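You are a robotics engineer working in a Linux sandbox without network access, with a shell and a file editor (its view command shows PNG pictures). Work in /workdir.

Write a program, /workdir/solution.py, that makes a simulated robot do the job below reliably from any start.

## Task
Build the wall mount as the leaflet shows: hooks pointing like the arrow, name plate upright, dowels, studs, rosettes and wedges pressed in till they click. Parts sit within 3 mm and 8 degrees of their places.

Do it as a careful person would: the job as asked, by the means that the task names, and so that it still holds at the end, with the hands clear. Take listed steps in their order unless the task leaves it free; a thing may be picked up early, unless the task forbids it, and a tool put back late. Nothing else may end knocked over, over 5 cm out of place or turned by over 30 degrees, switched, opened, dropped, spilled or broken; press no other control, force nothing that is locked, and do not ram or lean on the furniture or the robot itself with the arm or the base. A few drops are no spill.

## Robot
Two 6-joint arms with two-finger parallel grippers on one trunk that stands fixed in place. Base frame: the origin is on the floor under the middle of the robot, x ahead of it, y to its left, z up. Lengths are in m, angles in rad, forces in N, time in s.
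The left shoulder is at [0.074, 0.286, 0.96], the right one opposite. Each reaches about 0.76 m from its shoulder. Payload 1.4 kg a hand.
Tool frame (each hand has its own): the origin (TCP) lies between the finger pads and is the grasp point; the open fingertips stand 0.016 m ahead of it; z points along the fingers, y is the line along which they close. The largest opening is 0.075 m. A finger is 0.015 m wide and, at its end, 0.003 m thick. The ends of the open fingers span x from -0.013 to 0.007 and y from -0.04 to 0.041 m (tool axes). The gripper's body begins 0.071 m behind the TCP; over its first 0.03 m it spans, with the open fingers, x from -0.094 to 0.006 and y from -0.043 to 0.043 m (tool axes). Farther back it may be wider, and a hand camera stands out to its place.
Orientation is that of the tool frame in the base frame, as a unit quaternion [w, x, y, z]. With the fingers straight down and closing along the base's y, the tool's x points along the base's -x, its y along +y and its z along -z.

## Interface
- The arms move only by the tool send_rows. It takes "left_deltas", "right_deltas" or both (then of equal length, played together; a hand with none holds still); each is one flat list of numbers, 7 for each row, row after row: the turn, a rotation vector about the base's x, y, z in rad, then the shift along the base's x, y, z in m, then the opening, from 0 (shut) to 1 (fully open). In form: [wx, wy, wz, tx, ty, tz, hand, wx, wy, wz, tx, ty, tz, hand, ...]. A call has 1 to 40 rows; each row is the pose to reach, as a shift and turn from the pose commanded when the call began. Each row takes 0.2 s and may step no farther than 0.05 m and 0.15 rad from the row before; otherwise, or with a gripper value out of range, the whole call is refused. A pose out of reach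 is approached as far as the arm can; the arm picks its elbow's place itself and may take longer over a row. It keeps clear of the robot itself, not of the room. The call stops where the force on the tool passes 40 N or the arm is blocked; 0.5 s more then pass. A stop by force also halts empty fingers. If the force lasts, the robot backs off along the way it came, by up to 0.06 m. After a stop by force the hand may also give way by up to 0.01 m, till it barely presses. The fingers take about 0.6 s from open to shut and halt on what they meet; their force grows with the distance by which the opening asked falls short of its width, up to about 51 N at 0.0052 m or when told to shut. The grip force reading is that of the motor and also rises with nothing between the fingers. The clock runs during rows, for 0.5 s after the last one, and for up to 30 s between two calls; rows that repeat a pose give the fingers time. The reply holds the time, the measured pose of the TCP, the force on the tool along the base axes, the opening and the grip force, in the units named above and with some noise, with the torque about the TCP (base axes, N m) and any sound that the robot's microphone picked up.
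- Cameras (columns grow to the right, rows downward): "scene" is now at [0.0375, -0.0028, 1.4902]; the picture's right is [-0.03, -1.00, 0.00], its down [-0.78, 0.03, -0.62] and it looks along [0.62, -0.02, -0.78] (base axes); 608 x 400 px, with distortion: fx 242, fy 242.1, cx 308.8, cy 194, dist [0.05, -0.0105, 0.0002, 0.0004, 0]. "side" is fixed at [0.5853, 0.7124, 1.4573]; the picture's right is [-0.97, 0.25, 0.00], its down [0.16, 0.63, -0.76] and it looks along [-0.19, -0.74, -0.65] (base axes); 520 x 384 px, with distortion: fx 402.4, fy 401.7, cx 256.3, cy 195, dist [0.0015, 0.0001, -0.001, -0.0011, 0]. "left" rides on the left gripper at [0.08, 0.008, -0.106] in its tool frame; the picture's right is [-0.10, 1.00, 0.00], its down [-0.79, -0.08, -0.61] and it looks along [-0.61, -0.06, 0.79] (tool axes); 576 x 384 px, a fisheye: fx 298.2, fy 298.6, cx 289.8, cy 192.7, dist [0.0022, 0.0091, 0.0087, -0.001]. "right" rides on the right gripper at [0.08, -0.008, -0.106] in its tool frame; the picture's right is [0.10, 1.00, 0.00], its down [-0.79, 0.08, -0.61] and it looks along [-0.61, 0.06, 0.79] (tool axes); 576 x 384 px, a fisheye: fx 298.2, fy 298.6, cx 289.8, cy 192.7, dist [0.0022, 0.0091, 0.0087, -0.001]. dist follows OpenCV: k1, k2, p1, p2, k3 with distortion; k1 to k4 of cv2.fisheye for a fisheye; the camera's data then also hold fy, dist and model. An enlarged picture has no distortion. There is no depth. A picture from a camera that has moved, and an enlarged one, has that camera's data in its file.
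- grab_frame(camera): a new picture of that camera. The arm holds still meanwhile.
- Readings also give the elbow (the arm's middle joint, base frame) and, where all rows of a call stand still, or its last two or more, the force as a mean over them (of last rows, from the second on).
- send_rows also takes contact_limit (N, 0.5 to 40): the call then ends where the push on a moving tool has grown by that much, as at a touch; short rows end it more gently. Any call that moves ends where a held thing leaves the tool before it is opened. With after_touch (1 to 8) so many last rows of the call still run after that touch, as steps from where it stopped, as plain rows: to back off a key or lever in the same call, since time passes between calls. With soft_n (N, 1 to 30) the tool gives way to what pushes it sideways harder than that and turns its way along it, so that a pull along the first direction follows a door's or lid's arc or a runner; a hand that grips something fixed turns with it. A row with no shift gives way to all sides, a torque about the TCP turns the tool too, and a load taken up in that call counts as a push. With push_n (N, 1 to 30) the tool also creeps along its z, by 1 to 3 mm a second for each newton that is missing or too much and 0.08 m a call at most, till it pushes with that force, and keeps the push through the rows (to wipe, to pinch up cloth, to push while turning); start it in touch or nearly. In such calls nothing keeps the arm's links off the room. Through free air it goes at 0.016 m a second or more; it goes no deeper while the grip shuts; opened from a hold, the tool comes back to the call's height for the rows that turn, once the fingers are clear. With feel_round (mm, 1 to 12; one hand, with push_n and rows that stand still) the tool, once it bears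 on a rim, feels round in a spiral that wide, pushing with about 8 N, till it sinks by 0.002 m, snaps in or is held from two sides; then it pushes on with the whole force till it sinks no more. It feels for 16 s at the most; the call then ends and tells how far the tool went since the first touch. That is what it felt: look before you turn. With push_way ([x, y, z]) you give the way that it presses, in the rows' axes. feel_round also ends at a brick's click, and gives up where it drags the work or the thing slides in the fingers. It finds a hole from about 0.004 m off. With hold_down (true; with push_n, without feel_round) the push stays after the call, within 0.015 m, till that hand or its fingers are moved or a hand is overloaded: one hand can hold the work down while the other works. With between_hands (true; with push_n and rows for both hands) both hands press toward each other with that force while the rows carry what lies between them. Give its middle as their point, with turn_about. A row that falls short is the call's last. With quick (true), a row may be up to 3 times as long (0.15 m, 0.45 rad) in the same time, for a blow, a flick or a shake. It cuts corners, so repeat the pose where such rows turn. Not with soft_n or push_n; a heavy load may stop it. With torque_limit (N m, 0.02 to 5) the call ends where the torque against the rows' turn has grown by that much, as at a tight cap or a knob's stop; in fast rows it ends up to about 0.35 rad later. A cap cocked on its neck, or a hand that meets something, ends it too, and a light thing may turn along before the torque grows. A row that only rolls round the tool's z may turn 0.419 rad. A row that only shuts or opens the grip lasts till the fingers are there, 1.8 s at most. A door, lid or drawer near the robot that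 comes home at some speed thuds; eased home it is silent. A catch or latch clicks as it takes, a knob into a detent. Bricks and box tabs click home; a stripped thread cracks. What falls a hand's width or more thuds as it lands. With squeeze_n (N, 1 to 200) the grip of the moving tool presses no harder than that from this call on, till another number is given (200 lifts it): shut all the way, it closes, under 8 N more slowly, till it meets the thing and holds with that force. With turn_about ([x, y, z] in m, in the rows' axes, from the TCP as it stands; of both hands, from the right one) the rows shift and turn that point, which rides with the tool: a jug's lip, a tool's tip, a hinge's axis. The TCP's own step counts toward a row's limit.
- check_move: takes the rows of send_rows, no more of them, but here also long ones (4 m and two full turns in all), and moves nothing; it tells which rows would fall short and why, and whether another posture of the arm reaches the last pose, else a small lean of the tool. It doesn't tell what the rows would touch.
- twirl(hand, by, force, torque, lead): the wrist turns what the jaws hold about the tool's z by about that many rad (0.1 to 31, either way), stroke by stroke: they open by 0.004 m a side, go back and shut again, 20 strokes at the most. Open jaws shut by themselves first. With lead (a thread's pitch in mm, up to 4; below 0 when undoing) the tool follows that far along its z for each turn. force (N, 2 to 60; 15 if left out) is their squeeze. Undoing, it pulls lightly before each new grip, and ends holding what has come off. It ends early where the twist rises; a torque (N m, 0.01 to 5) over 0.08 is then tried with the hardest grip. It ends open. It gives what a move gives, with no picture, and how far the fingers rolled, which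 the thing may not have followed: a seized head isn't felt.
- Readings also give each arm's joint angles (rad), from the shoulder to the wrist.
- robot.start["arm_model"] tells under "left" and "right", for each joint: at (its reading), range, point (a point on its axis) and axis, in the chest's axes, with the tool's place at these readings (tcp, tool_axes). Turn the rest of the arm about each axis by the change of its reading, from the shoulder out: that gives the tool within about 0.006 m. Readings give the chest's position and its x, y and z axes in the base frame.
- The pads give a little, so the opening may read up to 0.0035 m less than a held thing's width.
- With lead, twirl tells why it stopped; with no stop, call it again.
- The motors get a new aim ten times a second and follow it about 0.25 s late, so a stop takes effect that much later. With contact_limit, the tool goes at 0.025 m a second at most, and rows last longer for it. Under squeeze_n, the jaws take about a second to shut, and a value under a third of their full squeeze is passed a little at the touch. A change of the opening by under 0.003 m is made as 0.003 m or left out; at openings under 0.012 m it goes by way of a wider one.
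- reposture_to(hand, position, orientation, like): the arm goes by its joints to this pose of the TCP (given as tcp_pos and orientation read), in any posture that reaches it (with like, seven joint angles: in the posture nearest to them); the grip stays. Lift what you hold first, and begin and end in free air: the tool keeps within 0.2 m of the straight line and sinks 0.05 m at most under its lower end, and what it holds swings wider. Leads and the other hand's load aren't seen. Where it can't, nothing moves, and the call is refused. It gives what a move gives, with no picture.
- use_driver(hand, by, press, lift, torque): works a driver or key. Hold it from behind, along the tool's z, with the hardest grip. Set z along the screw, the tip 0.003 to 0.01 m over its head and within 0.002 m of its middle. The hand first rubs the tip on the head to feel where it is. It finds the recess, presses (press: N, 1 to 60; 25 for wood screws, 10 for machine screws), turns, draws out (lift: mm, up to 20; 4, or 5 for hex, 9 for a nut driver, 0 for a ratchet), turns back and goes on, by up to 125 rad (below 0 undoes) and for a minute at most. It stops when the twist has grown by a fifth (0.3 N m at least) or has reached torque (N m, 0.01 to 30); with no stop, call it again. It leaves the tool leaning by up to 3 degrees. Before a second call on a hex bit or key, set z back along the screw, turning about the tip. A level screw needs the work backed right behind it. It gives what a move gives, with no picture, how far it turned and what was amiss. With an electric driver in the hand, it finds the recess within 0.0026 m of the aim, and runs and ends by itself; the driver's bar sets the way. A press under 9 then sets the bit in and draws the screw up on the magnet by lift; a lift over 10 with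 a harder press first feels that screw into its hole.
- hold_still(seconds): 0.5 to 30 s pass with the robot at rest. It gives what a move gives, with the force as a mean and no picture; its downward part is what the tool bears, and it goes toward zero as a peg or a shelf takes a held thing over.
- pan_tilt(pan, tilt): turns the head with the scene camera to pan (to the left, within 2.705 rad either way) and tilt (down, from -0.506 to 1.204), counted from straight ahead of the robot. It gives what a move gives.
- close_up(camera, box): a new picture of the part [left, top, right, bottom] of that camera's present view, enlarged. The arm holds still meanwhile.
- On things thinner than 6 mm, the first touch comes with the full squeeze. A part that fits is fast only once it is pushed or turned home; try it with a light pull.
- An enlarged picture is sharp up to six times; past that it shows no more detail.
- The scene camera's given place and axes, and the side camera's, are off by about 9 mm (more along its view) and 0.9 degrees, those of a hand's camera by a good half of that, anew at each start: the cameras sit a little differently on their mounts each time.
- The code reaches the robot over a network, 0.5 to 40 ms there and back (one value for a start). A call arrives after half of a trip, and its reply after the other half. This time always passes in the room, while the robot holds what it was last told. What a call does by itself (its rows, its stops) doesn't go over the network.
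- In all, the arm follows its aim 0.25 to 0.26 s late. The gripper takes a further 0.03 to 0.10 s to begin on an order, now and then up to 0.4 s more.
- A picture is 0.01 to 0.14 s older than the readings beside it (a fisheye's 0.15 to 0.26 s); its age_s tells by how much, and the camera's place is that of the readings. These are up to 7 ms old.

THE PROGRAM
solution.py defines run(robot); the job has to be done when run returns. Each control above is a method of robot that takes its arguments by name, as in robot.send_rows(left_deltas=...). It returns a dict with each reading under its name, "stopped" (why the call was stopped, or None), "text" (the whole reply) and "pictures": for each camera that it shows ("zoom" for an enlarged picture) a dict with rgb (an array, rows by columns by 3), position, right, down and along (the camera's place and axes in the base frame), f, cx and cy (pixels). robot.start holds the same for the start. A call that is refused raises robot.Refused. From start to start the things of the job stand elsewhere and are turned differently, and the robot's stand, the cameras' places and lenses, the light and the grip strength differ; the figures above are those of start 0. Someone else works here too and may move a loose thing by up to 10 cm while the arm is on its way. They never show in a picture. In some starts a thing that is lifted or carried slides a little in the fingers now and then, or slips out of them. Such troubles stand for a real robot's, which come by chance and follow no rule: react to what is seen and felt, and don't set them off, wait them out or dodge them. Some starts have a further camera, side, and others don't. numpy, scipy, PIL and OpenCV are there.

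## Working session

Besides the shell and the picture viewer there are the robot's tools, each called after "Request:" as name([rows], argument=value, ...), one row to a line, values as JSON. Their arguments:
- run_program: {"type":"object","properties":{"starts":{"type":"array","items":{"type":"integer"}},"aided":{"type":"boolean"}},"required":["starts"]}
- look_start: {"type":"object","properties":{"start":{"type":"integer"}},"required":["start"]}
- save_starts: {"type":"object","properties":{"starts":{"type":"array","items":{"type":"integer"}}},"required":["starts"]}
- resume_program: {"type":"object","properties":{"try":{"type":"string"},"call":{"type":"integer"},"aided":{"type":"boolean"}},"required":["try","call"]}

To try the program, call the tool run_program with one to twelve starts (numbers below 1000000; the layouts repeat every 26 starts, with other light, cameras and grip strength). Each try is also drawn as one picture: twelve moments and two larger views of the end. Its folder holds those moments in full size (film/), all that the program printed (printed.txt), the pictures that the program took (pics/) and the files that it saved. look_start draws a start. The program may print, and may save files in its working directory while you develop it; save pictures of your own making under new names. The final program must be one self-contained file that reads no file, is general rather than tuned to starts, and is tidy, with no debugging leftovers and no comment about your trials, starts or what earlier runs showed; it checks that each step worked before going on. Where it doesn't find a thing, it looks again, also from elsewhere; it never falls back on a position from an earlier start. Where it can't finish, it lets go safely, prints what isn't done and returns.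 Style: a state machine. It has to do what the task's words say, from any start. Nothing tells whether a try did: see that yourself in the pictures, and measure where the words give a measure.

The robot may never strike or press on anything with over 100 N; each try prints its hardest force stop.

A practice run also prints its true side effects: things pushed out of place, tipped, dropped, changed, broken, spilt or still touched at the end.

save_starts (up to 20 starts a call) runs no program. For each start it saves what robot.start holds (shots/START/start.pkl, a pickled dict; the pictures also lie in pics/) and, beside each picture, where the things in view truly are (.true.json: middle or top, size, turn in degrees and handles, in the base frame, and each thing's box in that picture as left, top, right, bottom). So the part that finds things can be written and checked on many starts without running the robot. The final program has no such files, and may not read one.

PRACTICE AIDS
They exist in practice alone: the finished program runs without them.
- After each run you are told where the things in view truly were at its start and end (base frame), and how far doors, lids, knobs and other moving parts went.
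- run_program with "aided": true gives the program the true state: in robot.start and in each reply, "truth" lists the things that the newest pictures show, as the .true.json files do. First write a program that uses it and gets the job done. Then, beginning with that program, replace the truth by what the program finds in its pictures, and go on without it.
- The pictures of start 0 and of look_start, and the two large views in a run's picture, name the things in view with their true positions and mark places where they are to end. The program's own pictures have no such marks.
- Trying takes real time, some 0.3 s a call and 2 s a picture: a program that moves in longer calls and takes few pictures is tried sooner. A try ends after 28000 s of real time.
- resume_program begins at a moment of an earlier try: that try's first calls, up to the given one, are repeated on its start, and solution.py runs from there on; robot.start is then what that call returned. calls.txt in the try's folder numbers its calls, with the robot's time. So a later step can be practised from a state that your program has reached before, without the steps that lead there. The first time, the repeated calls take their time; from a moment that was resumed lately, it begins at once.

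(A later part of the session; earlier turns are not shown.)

```bash
cd /workdir && cat src/00_head.py src/05_dev.py src/10_poses.py src/30_views.py src/42_parts.py src/43_relief.py
```

```text
"""Builds the wall mount of the leaflet with two arms."""
import enum
import functools
import itertools
from collections import Counter, namedtuple
from types import SimpleNamespace

import cv2
import numpy as np
from scipy.ndimage import median_filter
from scipy.optimize import least_squares
from scipy.spatial import ConvexHull, cKDTree
from scipy.spatial.transform import Rotation

MM = 0.001
DEG = np.pi / 180
EX, EY, EZ = np.eye(3)
HANDS = ("left", "right")
import pickle, time, os  # dev
np.set_printoptions(precision=3, suppress=True, linewidth=220)  # dev
LOG = [None]  # dev
def log(*a):  # dev
    if LOG[0] is None: LOG[0] = open("log.txt", "w", buffering=1) if "runs" in os.getcwd() else __import__("sys").stdout  # dev
    __import__('builtins').print(*[round(float(v), 3) if isinstance(v, (float, np.floating)) else v for v in a], file=LOG[0])  # dev
def short(d): return "[%s | %s]" % (" ".join("%.1f" % v for v in d[:3] * 1000), " ".join("%.1f" % v for v in d[3:] / DEG))  # dev
CALLS = [0]; TRUTH = [None]; FAULTS = np.random.default_rng(); DROP = [False]  # dev
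def inject(rig, arm, poses):  # dev
    """Practice only: lets the part fall somewhere along a carry, as a slip would."""  # dev
    wanted, DROP[0] = DROP[0], False  # dev
    if not wanted or not os.path.exists("/workdir/inject.txt") or FAULTS.random() > float(open("/workdir/inject.txt").read()): return False  # dev
    k = min(int(FAULTS.uniform(0.3, 0.95) * len(poses)), len(poses) - 3, 37); log("INJECT at row", k, "of", len(poses))  # dev
    steps = difference(np.array(poses[:k + 2]), arm.commanded)  # dev
    rig.call("send_rows", **{arm.hand + "_deltas": np.c_[steps[:, 3:], steps[:, :3], np.r_[np.zeros(k), [min(1, arm.gap / FULL_GAP + .15)] * 2]].ravel().tolist()})  # dev
    arm.commanded = arm.read; rig.set_gap(arm, 0); return True  # dev
def trace(control, arguments, rig):  # dev
    CALLS[0] += 1; r = rig.reply  # dev
    if r.get("truth") and arguments.get("camera") == "scene" and control == "grab_frame": TRUTH[0] = r["truth"]  # dev
    if control in ("grab_frame", "close_up"): return log("  #%d" % CALLS[0], control, arguments["camera"])  # dev
    extra = [l for l in r["text"].split("\n") if not l.startswith(("left", "right", "chest", "head", "clock", "truth", "stops so far"))]  # dev
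    for a in rig.arms:  # dev
        rows = arguments.get(a.hand + "_deltas")  # dev
        if rows: log("  #%d t%.0f" % (CALLS[0], r["clock"]), a.hand, len(rows) // 7, {k: (np.round(v, 2).tolist()) for k, v in arguments.items() if "deltas" not in k} or "", "at", (a.pose_at(a.q)[:3, 3] * 1000).round(1), "F", r[a.hand + "_wrist_force"], "gap %.1f/%.0f" % (a.gap * 1000, r[a.hand + "_grip_force"]), *[e[:150] for e in extra[:2]])  # dev
STARTED = time.time()  # dev
SAID = []  # dev
def print(*a, **k):  # dev
    if "runs" not in os.getcwd(): return __import__("builtins").print(*a, **k)  # dev
    log("SAY", *a); SAID.append(a)  # dev
    if str(a[0]).startswith(("Done", "Not done")): __import__("builtins").print(*a, "said", len(SAID) - 1, "calls", CALLS[0], "%.0f s" % (time.time() - STARTED))  # dev
BEFORE = {}  # dev
def give_up(job, kind):  # dev
    limit = float(open("/workdir/limit.txt").read()) if os.path.exists("/workdir/limit.txt") else 99  # dev
    if job.setbacks - BEFORE.setdefault(kind, job.setbacks) < limit: return False  # dev
    log("GIVE UP", kind.name); STAGES[:] = [s for s in STAGES if s[0].kind is not kind and kind not in s[0].guides]; return True  # dev
def lean(T): return "%+.0f/%.0f" % (np.arccos(-T[2, 2]) / DEG * np.sign(-T[2, 0] + 1e-9), np.arctan2(-T[0, 1], T[1, 1]) / DEG)  # dev
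def snap(tag, view, items, scale=None, others=()):  # dev
    if "runs" not in os.getcwd(): return  # dev
    os.makedirs("dbg", exist_ok=True)  # dev
    scale = scale or (2 if view.fisheye else 1)  # dev
    im = cv2.resize(view.rgb, None, fx=scale, fy=scale, interpolation=cv2.INTER_CUBIC)  # dev
    for s, T in items:  # dev
        for u in view.project(outline(view, s, T, others).points):  # dev
            cv2.circle(im, (int((u[0] + .5) * scale * 16 - 8), int((u[1] + .5) * scale * 16 - 8)), 16, (0, 255, 0), -1, cv2.LINE_AA, 4)  # dev
    cv2.imwrite("dbg/%04d_%s.jpg" % (CALLS[0], tag), im[:, :, ::-1], [cv2.IMWRITE_JPEG_QUALITY, 85])  # dev
    if tag != "stock":  # dev
        names = {id(k.shape): k.name for k in KINDS} | {id(TRAY): "tray", id(LEAFLET): "leaflet"}  # dev
        named = lambda L: [(names.get(id(s)) or round(float(np.abs(s.corners[:, 1]).min() * 2000)), T) for s, T in L]  # dev
        with open("fits.pkl", "ab") as f: pickle.dump(dict(call=CALLS[0], tag=tag, shot=view.shot, pose=view.pose, items=named(items), others=named(others)), f)  # dev
class Keeper(pickle.Pickler):  # dev
    def persistent_id(self, o):  # dev
        if isinstance(o, Kind): return ("kind", KINDS.index(o))  # dev
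        if isinstance(o, Place): return ("place", PLACES.index(o))  # dev
        if isinstance(o, Arm): return ("arm", HANDS.index(o.hand))  # dev
        if isinstance(o, Part): return ("part", id(o), KINDS.index(o.kind), o.pose, o.place and PLACES.index(o.place), o.home, o.seen_closely, o.doubtful)  # dev
def checkpoint(job, state):  # dev
    if "runs" not in os.getcwd() or job.bench is None: return  # dev
    b = job.bench; tr = job.transfer and tuple(job.transfer._replace(source=tuple(job.transfer.source), target=tuple(job.transfer.target)))  # dev
    d = dict(state=state.name, call=CALLS[0], parts=b.parts, failures=b.failures, doubts=b.doubts, truth=TRUTH[0], leaflet=b.leaflet[0][1], head=job.rig.head.pose, shot=job.rig.head.picture, clicked=job.rig.clicked,  # dev
             arms=[{k: v for k, v in a.__dict__.items() if k != "linkage"} for a in job.rig.arms], arm=job.arm, part=job.part, transfer=tr, target=job.target and tuple(job.target), held=job.held, tries=dict(job.tries), setbacks=job.setbacks)  # dev
    with open("states.pkl", "ab") as f: Keeper(f).dump(d)  # dev
def load_state(job, folder, call, state=None):  # dev
    made = {}  # dev
    class Loader(pickle.Unpickler):  # dev
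        def persistent_load(self, p):  # dev
            if p[0] == "part":  # dev
                part = made.setdefault(p[1], Part(KINDS[p[2]], p[3])); part.pose, part.place, part.home, part.seen_closely = p[3], None if p[4] is None else PLACES[p[4]], p[5], p[6]; part.doubtful = len(p) > 7 and p[7]  # dev
                return part  # dev
            return {"kind": KINDS, "place": PLACES, "arm": job.rig.arms}[p[0]][p[1]]  # dev
    with open(folder + "/states.pkl", "rb") as f:  # dev
        while True:  # dev
            made.clear(); d = Loader(f).load()  # dev
            if d["call"] == call and state in (None, d["state"]): break  # dev
    for a, k in zip(job.rig.arms, d["arms"]):  # dev
        a.__dict__.update(k)  # dev
        if len(a.errors) == 15: a.errors = Arm.USUAL.copy(); q = a.q; a.q, T = a.sightings.pop(); a.learn(a.base @ T); a.learn(a.base @ T); a.q = q  # dev
    job.rig.head = View({**d["shot"], "rgb": np.zeros((400, 608, 3), np.uint8)}); job.rig.head.pose = d["head"]; job.rig.clicked = d["clicked"]  # dev
    job.bench = Bench(job.rig.arms[0].base, d["leaflet"]); job.bench.parts, job.bench.failures, job.bench.doubts, TRUTH[0] = d["parts"], d["failures"], d.get("doubts", []), d.get("truth")  # dev
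    t = d["transfer"]; job.transfer = t and Transfer(*t[:4], Station(*t[4]), Station(*t[5]), *t[6:])  # dev
    job.arm, job.part, job.target, job.held, job.tries, job.setbacks = d["arm"], d["part"], d["target"] and Station(*d["target"]), d["held"], Counter(d.get("tries", {})), d.get("setbacks", 0)  # dev
    CALLS[0] = call  # dev
    return State[d["state"]]  # dev
def resumed(job, state):  # dev
    if not os.path.exists("/workdir/resume.txt"): return state  # dev
    folder, call, *name = open("/workdir/resume.txt").read().split(); os.remove("/workdir/resume.txt")  # dev
    return load_state(job, "/workdir/runs/" + folder, int(call), *name)  # dev
def inspect(job):  # dev
    if job.held is not None or job.bench is None or os.path.exists("/workdir/noinspect.txt"): return  # dev
    for arm in job.rig.arms:  # dev
        view = job.look_from(arm, (-0.02, 0.06, 0.15), 0, 10)  # dev
        for part in job.bench.parts:  # dev
            if part.place and part.middle[1] * arm.side > -0.01 and job.shows(view, part):  # dev
                s, T = fit_at_rest(part, job.rig.look_closely(arm, view, part), job.hiding(view, part), [view]); log("   final", part.kind.name, short(difference(T, part.place.pose)), s)  # dev
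# ---------------------------------------------------------------- poses

def unit(v):
    v = np.asarray(v, float)
    return v / np.maximum(np.linalg.norm(v, axis=-1, keepdims=True), 1e-12)


def rotation(vector):
    vector = np.asarray(vector, float)
    return cv2.Rodrigues(vector)[0] if vector.ndim == 1 else Rotation.from_rotvec(vector).as_matrix()


def pose(position=(0, 0, 0), R=np.eye(3)):
    T = np.zeros(np.broadcast_shapes(np.shape(position)[:-1], R.shape[:-2]) + (4, 4))
    T[..., :3, :3], T[..., :3, 3], T[..., 3, 3] = R, position, 1
    return T


def flat_pose(x, y, z, yaw=0.0):
    return pose((x, y, z), rotation(EZ * yaw))


def tool_pose(position, yaw=0.0, tilt=0.0):
    """Fingers down with the camera on the robot's side, then leaning forward by tilt and turned by yaw."""
    return pose(position, rotation(EZ * yaw) @ rotation(-EY * tilt) @ np.diag([-1.0, 1, -1]))


def inverse(T):
    back = T[..., :3, :3].swapaxes(-1, -2)
    return pose(-(back @ T[..., :3, 3:])[..., 0], back)


def apply(T, points):
    return np.asarray(points) @ T[..., :3, :3].swapaxes(-1, -2) + (T[:3, 3] if T.ndim == 2 else T[..., None, :3, 3])


def shifted(T, by):
    return pose(T[..., :3, 3] + by, T[..., :3, :3])


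def nudged(T, step, pivot=None):
    """T after a shift step[:3] and a turn step[3:] about the pivot (its own origin if left out)."""
    R = rotation(step[3:])
    pivot = T[:3, 3] if pivot is None else pivot
    return pose(pivot + R @ (T[:3, 3] - pivot) + step[:3], R @ T[:3, :3])


def difference(A, B):
    """The shift and turn that lead from pose B to pose A."""
    turn = Rotation.from_matrix(A[..., :3, :3] @ B[..., :3, :3].swapaxes(-1, -2)).as_rotvec()
    return np.concatenate([A[..., :3, 3] - B[..., :3, 3], turn], -1)


def apart(A, B):
    """The distance and the angle between two poses."""
    step = difference(A, B)
    return np.linalg.norm(step[..., :3], axis=-1), np.linalg.norm(step[..., 3:], axis=-1)


def between(A, B, share):
    return nudged(A, difference(B, A) * share)


def yaw_of(T):
    return np.arctan2(T[1, 0], T[0, 0])


def wrapped(angle):
    return (angle + np.pi) % (2 * np.pi) - np.pi
# ---------------------------------------------------------------- pictures

Outline = namedtuple("Outline", "points out contour bright")
LINEAR = (np.arange(256, dtype=np.float32) / 255) ** 2.2


class View:
    """A picture with its lens; self.pose is the camera's pose in whichever frame the caller works in."""

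    def __init__(self, picture):
        self.rgb = picture["rgb"]
        self.size = np.array(self.rgb.shape[1::-1])
        self.focal = np.array([picture["f"], picture.get("fy", picture["f"])])
        self.middle = np.array([picture["cx"], picture["cy"]]) - 0.5
        self.fisheye = picture.get("model") == "fisheye"
        self.bend = np.asarray(picture.get("dist", np.zeros(5)), float)
        axes = np.column_stack([picture[k] for k in ("right", "down", "along")])
        self.told = pose(picture["position"], Rotation.from_matrix(axes).as_matrix())
        self.pose = self.told.copy()
        self.blurs = {}
        self.faint = 0.15
        self.shot, self.picture = CALLS[0], {k: v for k, v in picture.items() if k != "rgb"}  # dev

    @property
    def eye(self):
        return self.pose[:3, 3]

    def project(self, points, camera=None):
        camera = self.pose if camera is None else camera
        v = (np.asarray(points) - camera[:3, 3]) @ camera[:3, :3]
        k = self.bend
        if self.fisheye:
            off = np.maximum(np.hypot(v[..., 0], v[..., 1]), 1e-12)
            angle = np.minimum(np.arctan2(off, v[..., 2]), 1.5)
            s = angle * angle
            flat = v[..., :2] * (angle * (1 + s * (k[0] + s * (k[1] + s * (k[2] + s * k[3])))) / off)[..., None]
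        else:
            flat = v[..., :2] / np.maximum(v[..., 2:], 1e-4)
            if k.any():
                s = np.minimum((flat * flat).sum(-1, keepdims=True), 3)
                flat = flat * (1 + s * (k[0] + s * k[1]))
        return flat * self.focal + self.middle

    def scale_at(self, point):
        """Pixels to the metre at a point's distance."""
        ray = point - self.eye
        return self.focal[0] / (np.linalg.norm(ray) if self.fisheye else ray @ self.pose[:3, 2])

    def holds(self, pixels, border=3):
        return ((pixels > border) & (pixels < self.size - 1 - border)).all(-1)

    def light(self):
        """The picture in linear light, brightened if it is dark."""
        light = LINEAR[self.rgb]
        return light / np.float32(np.clip(np.percentile(light[::5, ::5], 97) / 0.7, 0.25, 1))

    def blurred(self, sigma):
        if sigma not in self.blurs:
            self.blurs[sigma] = cv2.GaussianBlur(self.light, (0, 0), sigma)
        return self.blurs[sigma]


def sample(image, pixels):
    """The image at the given pixel places, interpolated."""
    flat = np.asarray(pixels, np.float32).reshape(-1, 2)
    padded = np.vstack([flat, np.zeros((-len(flat) % 256 + 256, 2), np.float32)]).reshape(-1, 256, 2)
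    values = cv2.remap(image, padded, None, cv2.INTER_LINEAR, borderMode=cv2.BORDER_REPLICATE)
    return values.reshape((-1,) + image.shape[2:])[:len(flat)].reshape(np.shape(pixels)[:-1] + image.shape[2:])


def painted(view, shape, T, canvas=None, value=1):
    """A picture that holds the value wherever the shape covers the view."""
    canvas = np.zeros(view.rgb.shape[:2], np.uint8) if canvas is None else canvas
    for solid in shape.solids:
        pixels = np.clip(view.project(apply(T, solid.corners)), -5000, 5000)
        cv2.fillConvexPoly(canvas, cv2.convexHull((pixels * 8).round().astype(np.int32)), value, shift=3)
    return canvas


def mosaic(views, xs, ys, grain=0.6 * MM):
    """Joins views that share one eye into a view straight down, over these ranges of the plane z = 0."""
    eye = views[0].eye
    x, y = np.meshgrid(np.arange(xs[1], xs[0], -grain), np.arange(ys[1], ys[0], -grain), indexing="ij")
    spots = np.stack([x, y, np.zeros_like(x)], -1)[::8, ::8]
    rgb, depth = np.zeros((len(spots) * 8 - 8, spots.shape[1] * 8 - 8, 3), np.uint8), 0
    grid = np.stack(np.meshgrid(np.arange(rgb.shape[1]), np.arange(rgb.shape[0])), -1).astype(np.float32) / 8
    for view in views:
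        pixels = cv2.remap(view.project(spots).astype(np.float32), grid, None, cv2.INTER_LINEAR)
        inside = np.minimum(pixels, view.size - 1 - pixels).min(-1) * view.focal[0] ** 3
< truncated lines 271-297 >
...ass EdgeMatch:
    """For each point of an outline, the steps in the picture that lie across it within some pixels."""

    def __init__(self, view, line, reach):
        self.view, self.line, self.reach = view, line, reach
        self.pixels = view.project(line.points)
        rays = unit(line.points - view.eye)
        along = unit(view.project(line.points + np.cross(rays, line.out) * 1e-4) - self.pixels)
        across = np.c_[-along[:, 1], along[:, 0]]
        outward = view.project(line.points + line.out * 1e-4) - self.pixels
        self.across = across * np.where((across * outward).sum(1) < 0, -1, 1)[:, None]
        stride = max(1, round(reach / 8))
        count = int(np.ceil(reach / stride)) + 2
        offsets = np.arange(-count, count + 1) * stride
        places = (self.pixels[:, None, None] + self.across[:, None, None] * offsets[:, None, None]
                  + along[:, None, None] * np.array([-1.0, 0, 1])[:, None] * stride)
        colours = sample(view.blurred(0.6 * stride), places).mean(2)
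        slope = colours[:, 2:] - colours[:, :-2]
        size = np.linalg.norm(slope, axis=2)
        before, here, after = size[:, :-2], size[:, 1:-1], size[:, 2:]
        peak = (here > before) & (here >= after)
        peak &= line.bright[:, None] * slope[:, 1:-1, :2].sum(2) <= 0
        self.places = offsets[2:-2] + stride * np.where(
            peak, 0.5 * (before - after) / np.minimum(before - 2 * here + after, -1e-6), 0)
        contrast = here / (np.linalg.norm(colours[:, 2:-2], axis=2) + 0.02)
        self.strength = np.where(peak, contrast ** 2 / (contrast ** 2 + view.faint ** 2), 0)

    def offsets(self, pixels):
        return ((pixels - self.pixels) * self.across).sum(1)

    def nearest(self, offsets, spread):
        """The best step for each point that now lies at these offsets, and how much it counts."""
        weight = self.strength / (1 + ((self.places - offsets[:, None]) / (spread * self.reach)) ** 2) ** 2
        rows, best = np.arange(len(weight)), weight.argmax(1)
        return self.places[rows, best], weight[rows, best]


def fit_edges(matches, locate, prior, spreads, start=None):
    """Finds the parameters for which locate(match, parameters) puts the outlines on their steps.

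    prior holds the parameters' standard deviations; spreads are the tolerances of the rounds, as shares of
    the reach. Returns the parameters, their information and each point's support.
    """
    x = np.zeros(len(prior)) if start is None else start.copy()
    base = [m.offsets(locate(m, x)) for m in matches]
    slopes = np.vstack([np.column_stack([(m.offsets(locate(m, x + step)) - b) / step.sum()
                                         for step in np.diag(prior * 0.01)]) for m, b in zip(matches, base)])
    reaches = np.concatenate([np.full(len(m.pixels), m.reach) for m in matches])
    for spread in spreads:
        offsets = [m.offsets(locate(m, x)) for m in matches]
        aims, weights = map(np.concatenate, zip(*[m.nearest(o, spread) for m, o in zip(matches, offsets)]))
        trust = weights / (spread * reaches) ** 2
        information = slopes.T @ (slopes * trust[:, None])
        pull = slopes.T @ (trust * (aims - np.concatenate(offsets)))
        x = x + np.linalg.solve(information + np.diag(prior ** -2.0), pull - x / prior ** 2)
    return x, information, weights


def locate_camera(views, shape, others=(), reaches=(8, 3), shift=0.02, turn=0.1):
    """Corrects the common pose of some views by a shape that stands at the origin."""
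    start = views[0].pose
    prior = np.repeat([shift, turn], 3)
    x = np.zeros(6)
    for reach in reaches:
        lines = [outline(view, shape, np.eye(4), others, 1.5 * MM) for view in views]
        if min(len(line.points) for line in lines) < 8:
            return np.zeros((6, 6)), np.zeros(1)
        matches = [EdgeMatch(view, line, reach) for view, line in zip(views, lines)]
        x, information, weights = fit_edges(
            matches, lambda m, step: m.view.project(m.line.points, nudged(start, step)), prior,
            np.geomspace(0.8, max(0.9 / reach, 0.25), 6), x)
        for view in views:
            view.pose = nudged(start, x)
    return information, weights


def fit_pose(views, shape, T, freedom, others=(), reaches=(4 * MM, 1.5 * MM), swell=1e-6):
    """Moves a shape onto its edges in the views. The rows of freedom are the shifts and turns that it is likely to need;
    swell is how much larger or smaller it may seem all round. Returns the pose and the edges' support."""
    x, weights = np.zeros(len(freedom) + 1), np.zeros(1)
    pivot = apply(T, shape.middle)

    def locate(match, step):
        points = apply(nudged(T, step[1:] @ freedom, pivot) @ back, match.line.points)
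        return match.view.project(points + match.line.out * match.line.contour[:, None] * step[0] * swell)

    for reach in reaches:
        now = nudged(T, x[1:] @ freedom, pivot)
        pixels = [max(2.0, reach * view.scale_at(pivot)) for view in views]
        lines = [outline(view, shape, now, others) for view in views]
        matches = [EdgeMatch(view, line, p) for view, line, p in zip(views, lines, pixels) if len(line.points) >= 8]
        if not matches:
            return T, np.zeros(1)
        back = inverse(now)
        x, _, weights = fit_edges(matches, locate, np.ones(len(x)), np.geomspace(0.8, 0.35, 5), x)
    return nudged(T, x[1:] @ freedom, pivot), weights


def search(score, spread, rounds=8, count=150):
    """The parameters with the best score, by drawing samples and narrowing in on the best of them."""
    random = np.random.default_rng(0)
    mean, covariance = np.zeros(len(spread)), np.diag(spread ** 2)
    for _ in range(rounds):
        tries = random.multivariate_normal(mean, covariance, count, method="cholesky")
        scores = np.array([score(x) - 0.01 * ((x / spread) ** 2).sum() for x in tries])
        best = tries[np.argsort(-scores)[:count // 8]]
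        mean, covariance = best.mean(0), 0.7 * np.cov(best.T) + 0.15 * covariance
    return mean, score(mean)
# ---------------------------------------------------------------- the parts
# A part's origin is the middle of its foot; its axes are the work frame's once it is fitted.

def turned_shape(*profiles, rounded=False):
    shape = Shape(1.2 * MM)
    for profile in profiles:
        shape.add_turned(np.array(profile) * MM, rounded)
    return shape


def hook_shape():
    bends = ((19.2, 47.8, 7.2, 180, 90), (23, 60, 5, -90, 0), (21.2, 63.2, 6.8, 0, 90), (-5.2, 63.2, 6.8, 90, 180))
    profile = [(-12, 0), (12, 0)] + [(x + radius * np.cos(angle), z + radius * np.sin(angle))
                                     for x, z, radius, *ends in bends for angle in np.linspace(*ends, 4) * DEG]
    shape = Shape(3 * MM, rounding=1 * MM)
    shape.add_prism(np.array(profile) * MM, -9.53 * MM, 9.53 * MM, pose(R=rotation(EX * np.pi / 2)),
                    pieces=[(0, 1, 2, 17), (2, 3, 16, 17), (3, 4, 15, 16), range(4, 16)])
    return shape


def wedge_shape():
    shape = Shape(2 * MM)
    foot, waist, top = (np.c_[rectangle(0, 0, thick, wide), np.full(4, z)] * MM
                        for thick, wide, z in ((4.6, 16, 0), (7, 18, 11), (7, 18, 36)))
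    for low, high in ((foot, waist), (waist, top)):
        sides = unit(np.cross(np.roll(low, -1, 0) - low, high - low))
        for i in range(4):
            shape.add_edge(low[i], high[i], sides[i - 1], sides[i])
            if low is foot:
                shape.add_edge(low[i - 1], low[i], -EZ, sides[i - 1])
            else:
                shape.add_edge(high[i - 1], high[i], EZ, sides[i - 1])
    shape.solids.append(Solid(np.vstack([foot, waist, top])))
    return shape


def batten_shape():
    shape = Shape(3 * MM)
    shape.add_prism(rectangle(0, 0, 0.1856, 0.04), 0, 14 * MM)
    for side in (-1, 1):
        shape.add_hole(side * 0.079, 0, 14 * MM, 13.6 * MM)
        shape.add_slot(rectangle(side * 0.041, 0, 32.6 * MM, 20.4 * MM), 14 * MM)
    return shape


def plate_shape():
    shape = Shape(2 * MM)
    shape.add_prism(rectangle(0, 0, 0.032, 0.086), 0, 9 * MM)
    shape.add_rim(rectangle(0, 0, 24.2 * MM, 44.4 * MM), 9.4 * MM, bright=-1)
    for x, y in STUD_HOLES:
        shape.add_hole(x, y, 9 * MM, 7.7 * MM)
    return shape


def resting(shape, roll, pitch):
    """The pose of a shape that is rolled and pitched by so many degrees and rests at the origin."""
    R = rotation(EX * roll * DEG) @ rotation(EY * pitch * DEG)
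    return pose(-np.r_[(R @ shape.middle)[:2], (shape.corners @ R[2]).min()], R)


# A way to rest: the pose, and the turn about the vertical after which it looks the same (0 if round).
Rest = namedtuple("Rest", "pose period")


class Kind:
    """A kind of part, with the ways in which it rests on a level ground or leans on something, and its seats in the holders.

    Rests and leans are given as roll, pitch and period in degrees.
    """

    def __init__(self, name, count, colour, shape, rests, leans, seats=()):
        self.name, self.count, self.colour, self.shape, self.seats = name, count, colour, shape, seats
        self.rests, self.leans = ([Rest(resting(shape, roll, pitch), period * DEG) for roll, pitch, period in ways]
                                  for ways in (rests, [(*lean, 360) for lean in leans]))


DOWEL = Kind("dowel", 4, "pale",
             turned_shape([(4.8, 0), (5.6, 0.55), (6, 1.5), (6, 32.5), (5.6, 33.45), (4.8, 34)], rounded=True),
             [(0, 0, 0), (0, 90, 180)], [(0, 25), (0, 48), (0, 70)], [flat_pose(x, y, 0) for x, y in DOWEL_RACK])
BATTEN = Kind("batten", 2, "walnut", batten_shape(), [(0, 0, 180), (90, 0, 180), (25, 0, 360)], [(0, 8), (15, 8), (-15, 8)])
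PLATE = Kind("plate", 1, "slate", plate_shape(), [(0, 0, 180), (0, 90, 360), (0, 25, 360)], [(12, 0), (0, 48)])
STUD = Kind("stud", 2, "brass", turned_shape([(2, 0), (3, 1.25), (3, 19)], [(7, 19), (7, 27), (4, 30)]),
            [(0, 0, 0), (0, 180, 0), (0, 80, 360)], [(0, 30), (0, 55), (0, 110), (0, 135)],
            [flat_pose(x, y, 2 * MM) for x, y in STUD_HOLDERS])
ROSETTE = Kind("rosette", 2, "walnut",
               turned_shape([(4.8, 0), (6, 1.5), (6, 11)], [(13.93, 11), (13.93, 20.1), (10.9, 23.9), (6, 25.6), (0, 26.1)],
                            rounded=True),
               [(0, 0, 0), (0, 180, 0), (0, 90, 360), (0, 50, 360)], [(0, 25), (0, 125), (0, 155)],
               [flat_pose(x, y, 2 * MM) for x, y in ROSETTE_HOLDERS])
HOOK = Kind("hook", 4, "pale", hook_shape(),
            [(0, 0, 360), (90, 0, 360), (-90, 0, 360), (0, -90, 360), (0, 180, 360), (0, 75, 360)],
            [(70, 0), (-70, 0), (110, 0), (-110, 0), (0, -70), (0, -110), (25, -90), (-25, -90), (65, -90), (-65, -90)])
WEDGE = Kind("wedge", 4, "red", wedge_shape(), [(0, 0, 180), (0, 90, 360), (90, 0, 360), (0, 180, 180)],
             [(0, 40), (0, 65), (0, 115), (0, 140), (35, 90), (65, 0), (115, 0)],
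             [flat_pose(x, y, 0) for x, y in WEDGE_RACK])
KINDS = (DOWEL, BATTEN, PLATE, STUD, ROSETTE, HOOK, WEDGE)


class Part:
    """One of the parts, where it was last seen; the place in the wall mount that it has, and whether it is home.

    A doubtful part is to be looked at from near before the work goes on.
    """

    def __init__(self, kind, T, merit=0.0):
        self.kind, self.pose, self.merit = kind, T, merit
        self.place, self.home, self.seen_closely, self.doubtful = None, False, False, False

    @property
    def middle(self):
        return apply(self.pose, self.kind.shape.middle)

    @property
    def skin(self):
        return apply(self.pose, self.kind.shape.skin)


def shapes_of(parts):
    return [(part.kind.shape, part.pose) for part in parts]
# ---------------------------------------------------------------- heights

class Relief:
    """How high things stand at each square millimetre of the work frame."""
    CORNER = np.array([-0.6, -0.8])

    def __init__(self, heights=None):
        self.heights = np.full((1000, 1600), TABLE, np.float32) if heights is None else heights

    def cells(self, points):
        return np.clip((points[..., :2] - self.CORNER) / MM + 0.5, 0, np.array(self.heights.shape) - 1).astype(np.int32)

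    def at(self, points):
        row, column = ((points[..., k] * 1000 + (0.5 - float(self.CORNER[k]) * 1000)).astype(np.int32) for k in (0, 1))
        return self.heights.take(row * self.heights.shape[1] + column, mode="clip")

    def fill(self, corners, height, heights=None):
        hull = cv2.convexHull(np.ascontiguousarray(self.cells(corners)[:, ::-1]))
        cv2.fillConvexPoly(self.heights if heights is None else heights, hull, float(height))

    def plus(self, things):
        """A copy to which these (shape, pose) pairs are added."""
        heights = self.heights.copy()
        for shape, T in things:
            cells = self.cells(apply(T, shape.corners))
            whole = tuple(slice(low, high + 1) for low, high in zip(cells.min(0), cells.max(0)))
            before = heights[whole].copy()
            for solid in shape.solids:
                cells = self.cells(apply(T, solid.corners))
                window = tuple(slice(low, high + 1) for low, high in zip(cells.min(0), cells.max(0)))
                spots = np.moveaxis(np.mgrid[window], 0, -1) * MM + self.CORNER - T[:2, 3]
                normals = solid.planes[:, :3] @ T[:3, :3].T
                slope = np.where(np.abs(normals[:, 2]) < 1e-6, 1e-6, normals[:, 2])
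                cuts = T[2, 3] - (spots @ normals[:, :2].T + solid.planes[:, 3]) / slope
                top, bottom = cuts[..., slope > 0].min(-1), cuts[..., slope < 0].max(-1)
                heights[window] = np.maximum(heights[window], np.where(top >= bottom, top, TABLE))
            for mouth in shape.mouths if abs(T[2, 2]) > 0.95 else ():
                self.fill(apply(T, mouth), T[2, 3], heights)
            heights[whole] = np.maximum(heights[whole], before)
        return Relief(heights)

    def grown(self, millimetres):
        """A copy in which things are wider all round; narrower for a negative number."""
        disc = cv2.getStructuringElement(cv2.MORPH_ELLIPSE, (2 * abs(millimetres) + 1,) * 2)
        return Relief((cv2.dilate if millimetres > 0 else cv2.erode)(self.heights, disc))

    def clearance(self, points):
        """The least height of a cloud of points, or of each in a stack, over what stands below."""
        return (points[..., 2] - self.at(points)).min(-1)

    def openness(self, eyes, points):
        """For each eye, the share that it sees of those points which lie above the relief."""
        points = points[points[:, 2] > self.at(points) + MM].astype(np.float32)
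        rays = eyes[:, None].astype(np.float32) - points
        clear = np.ones(rays.shape[:2], bool)
        for share in np.geomspace(0.02, 0.9, 20).tolist():
            clear &= points[:, 2] + share * rays[..., 2] > self.at(points + share * rays)
        return clear.sum(1) / max(len(points), 1)


BARE_TRAY = Relief().plus([(TRAY, np.eye(4))])
```

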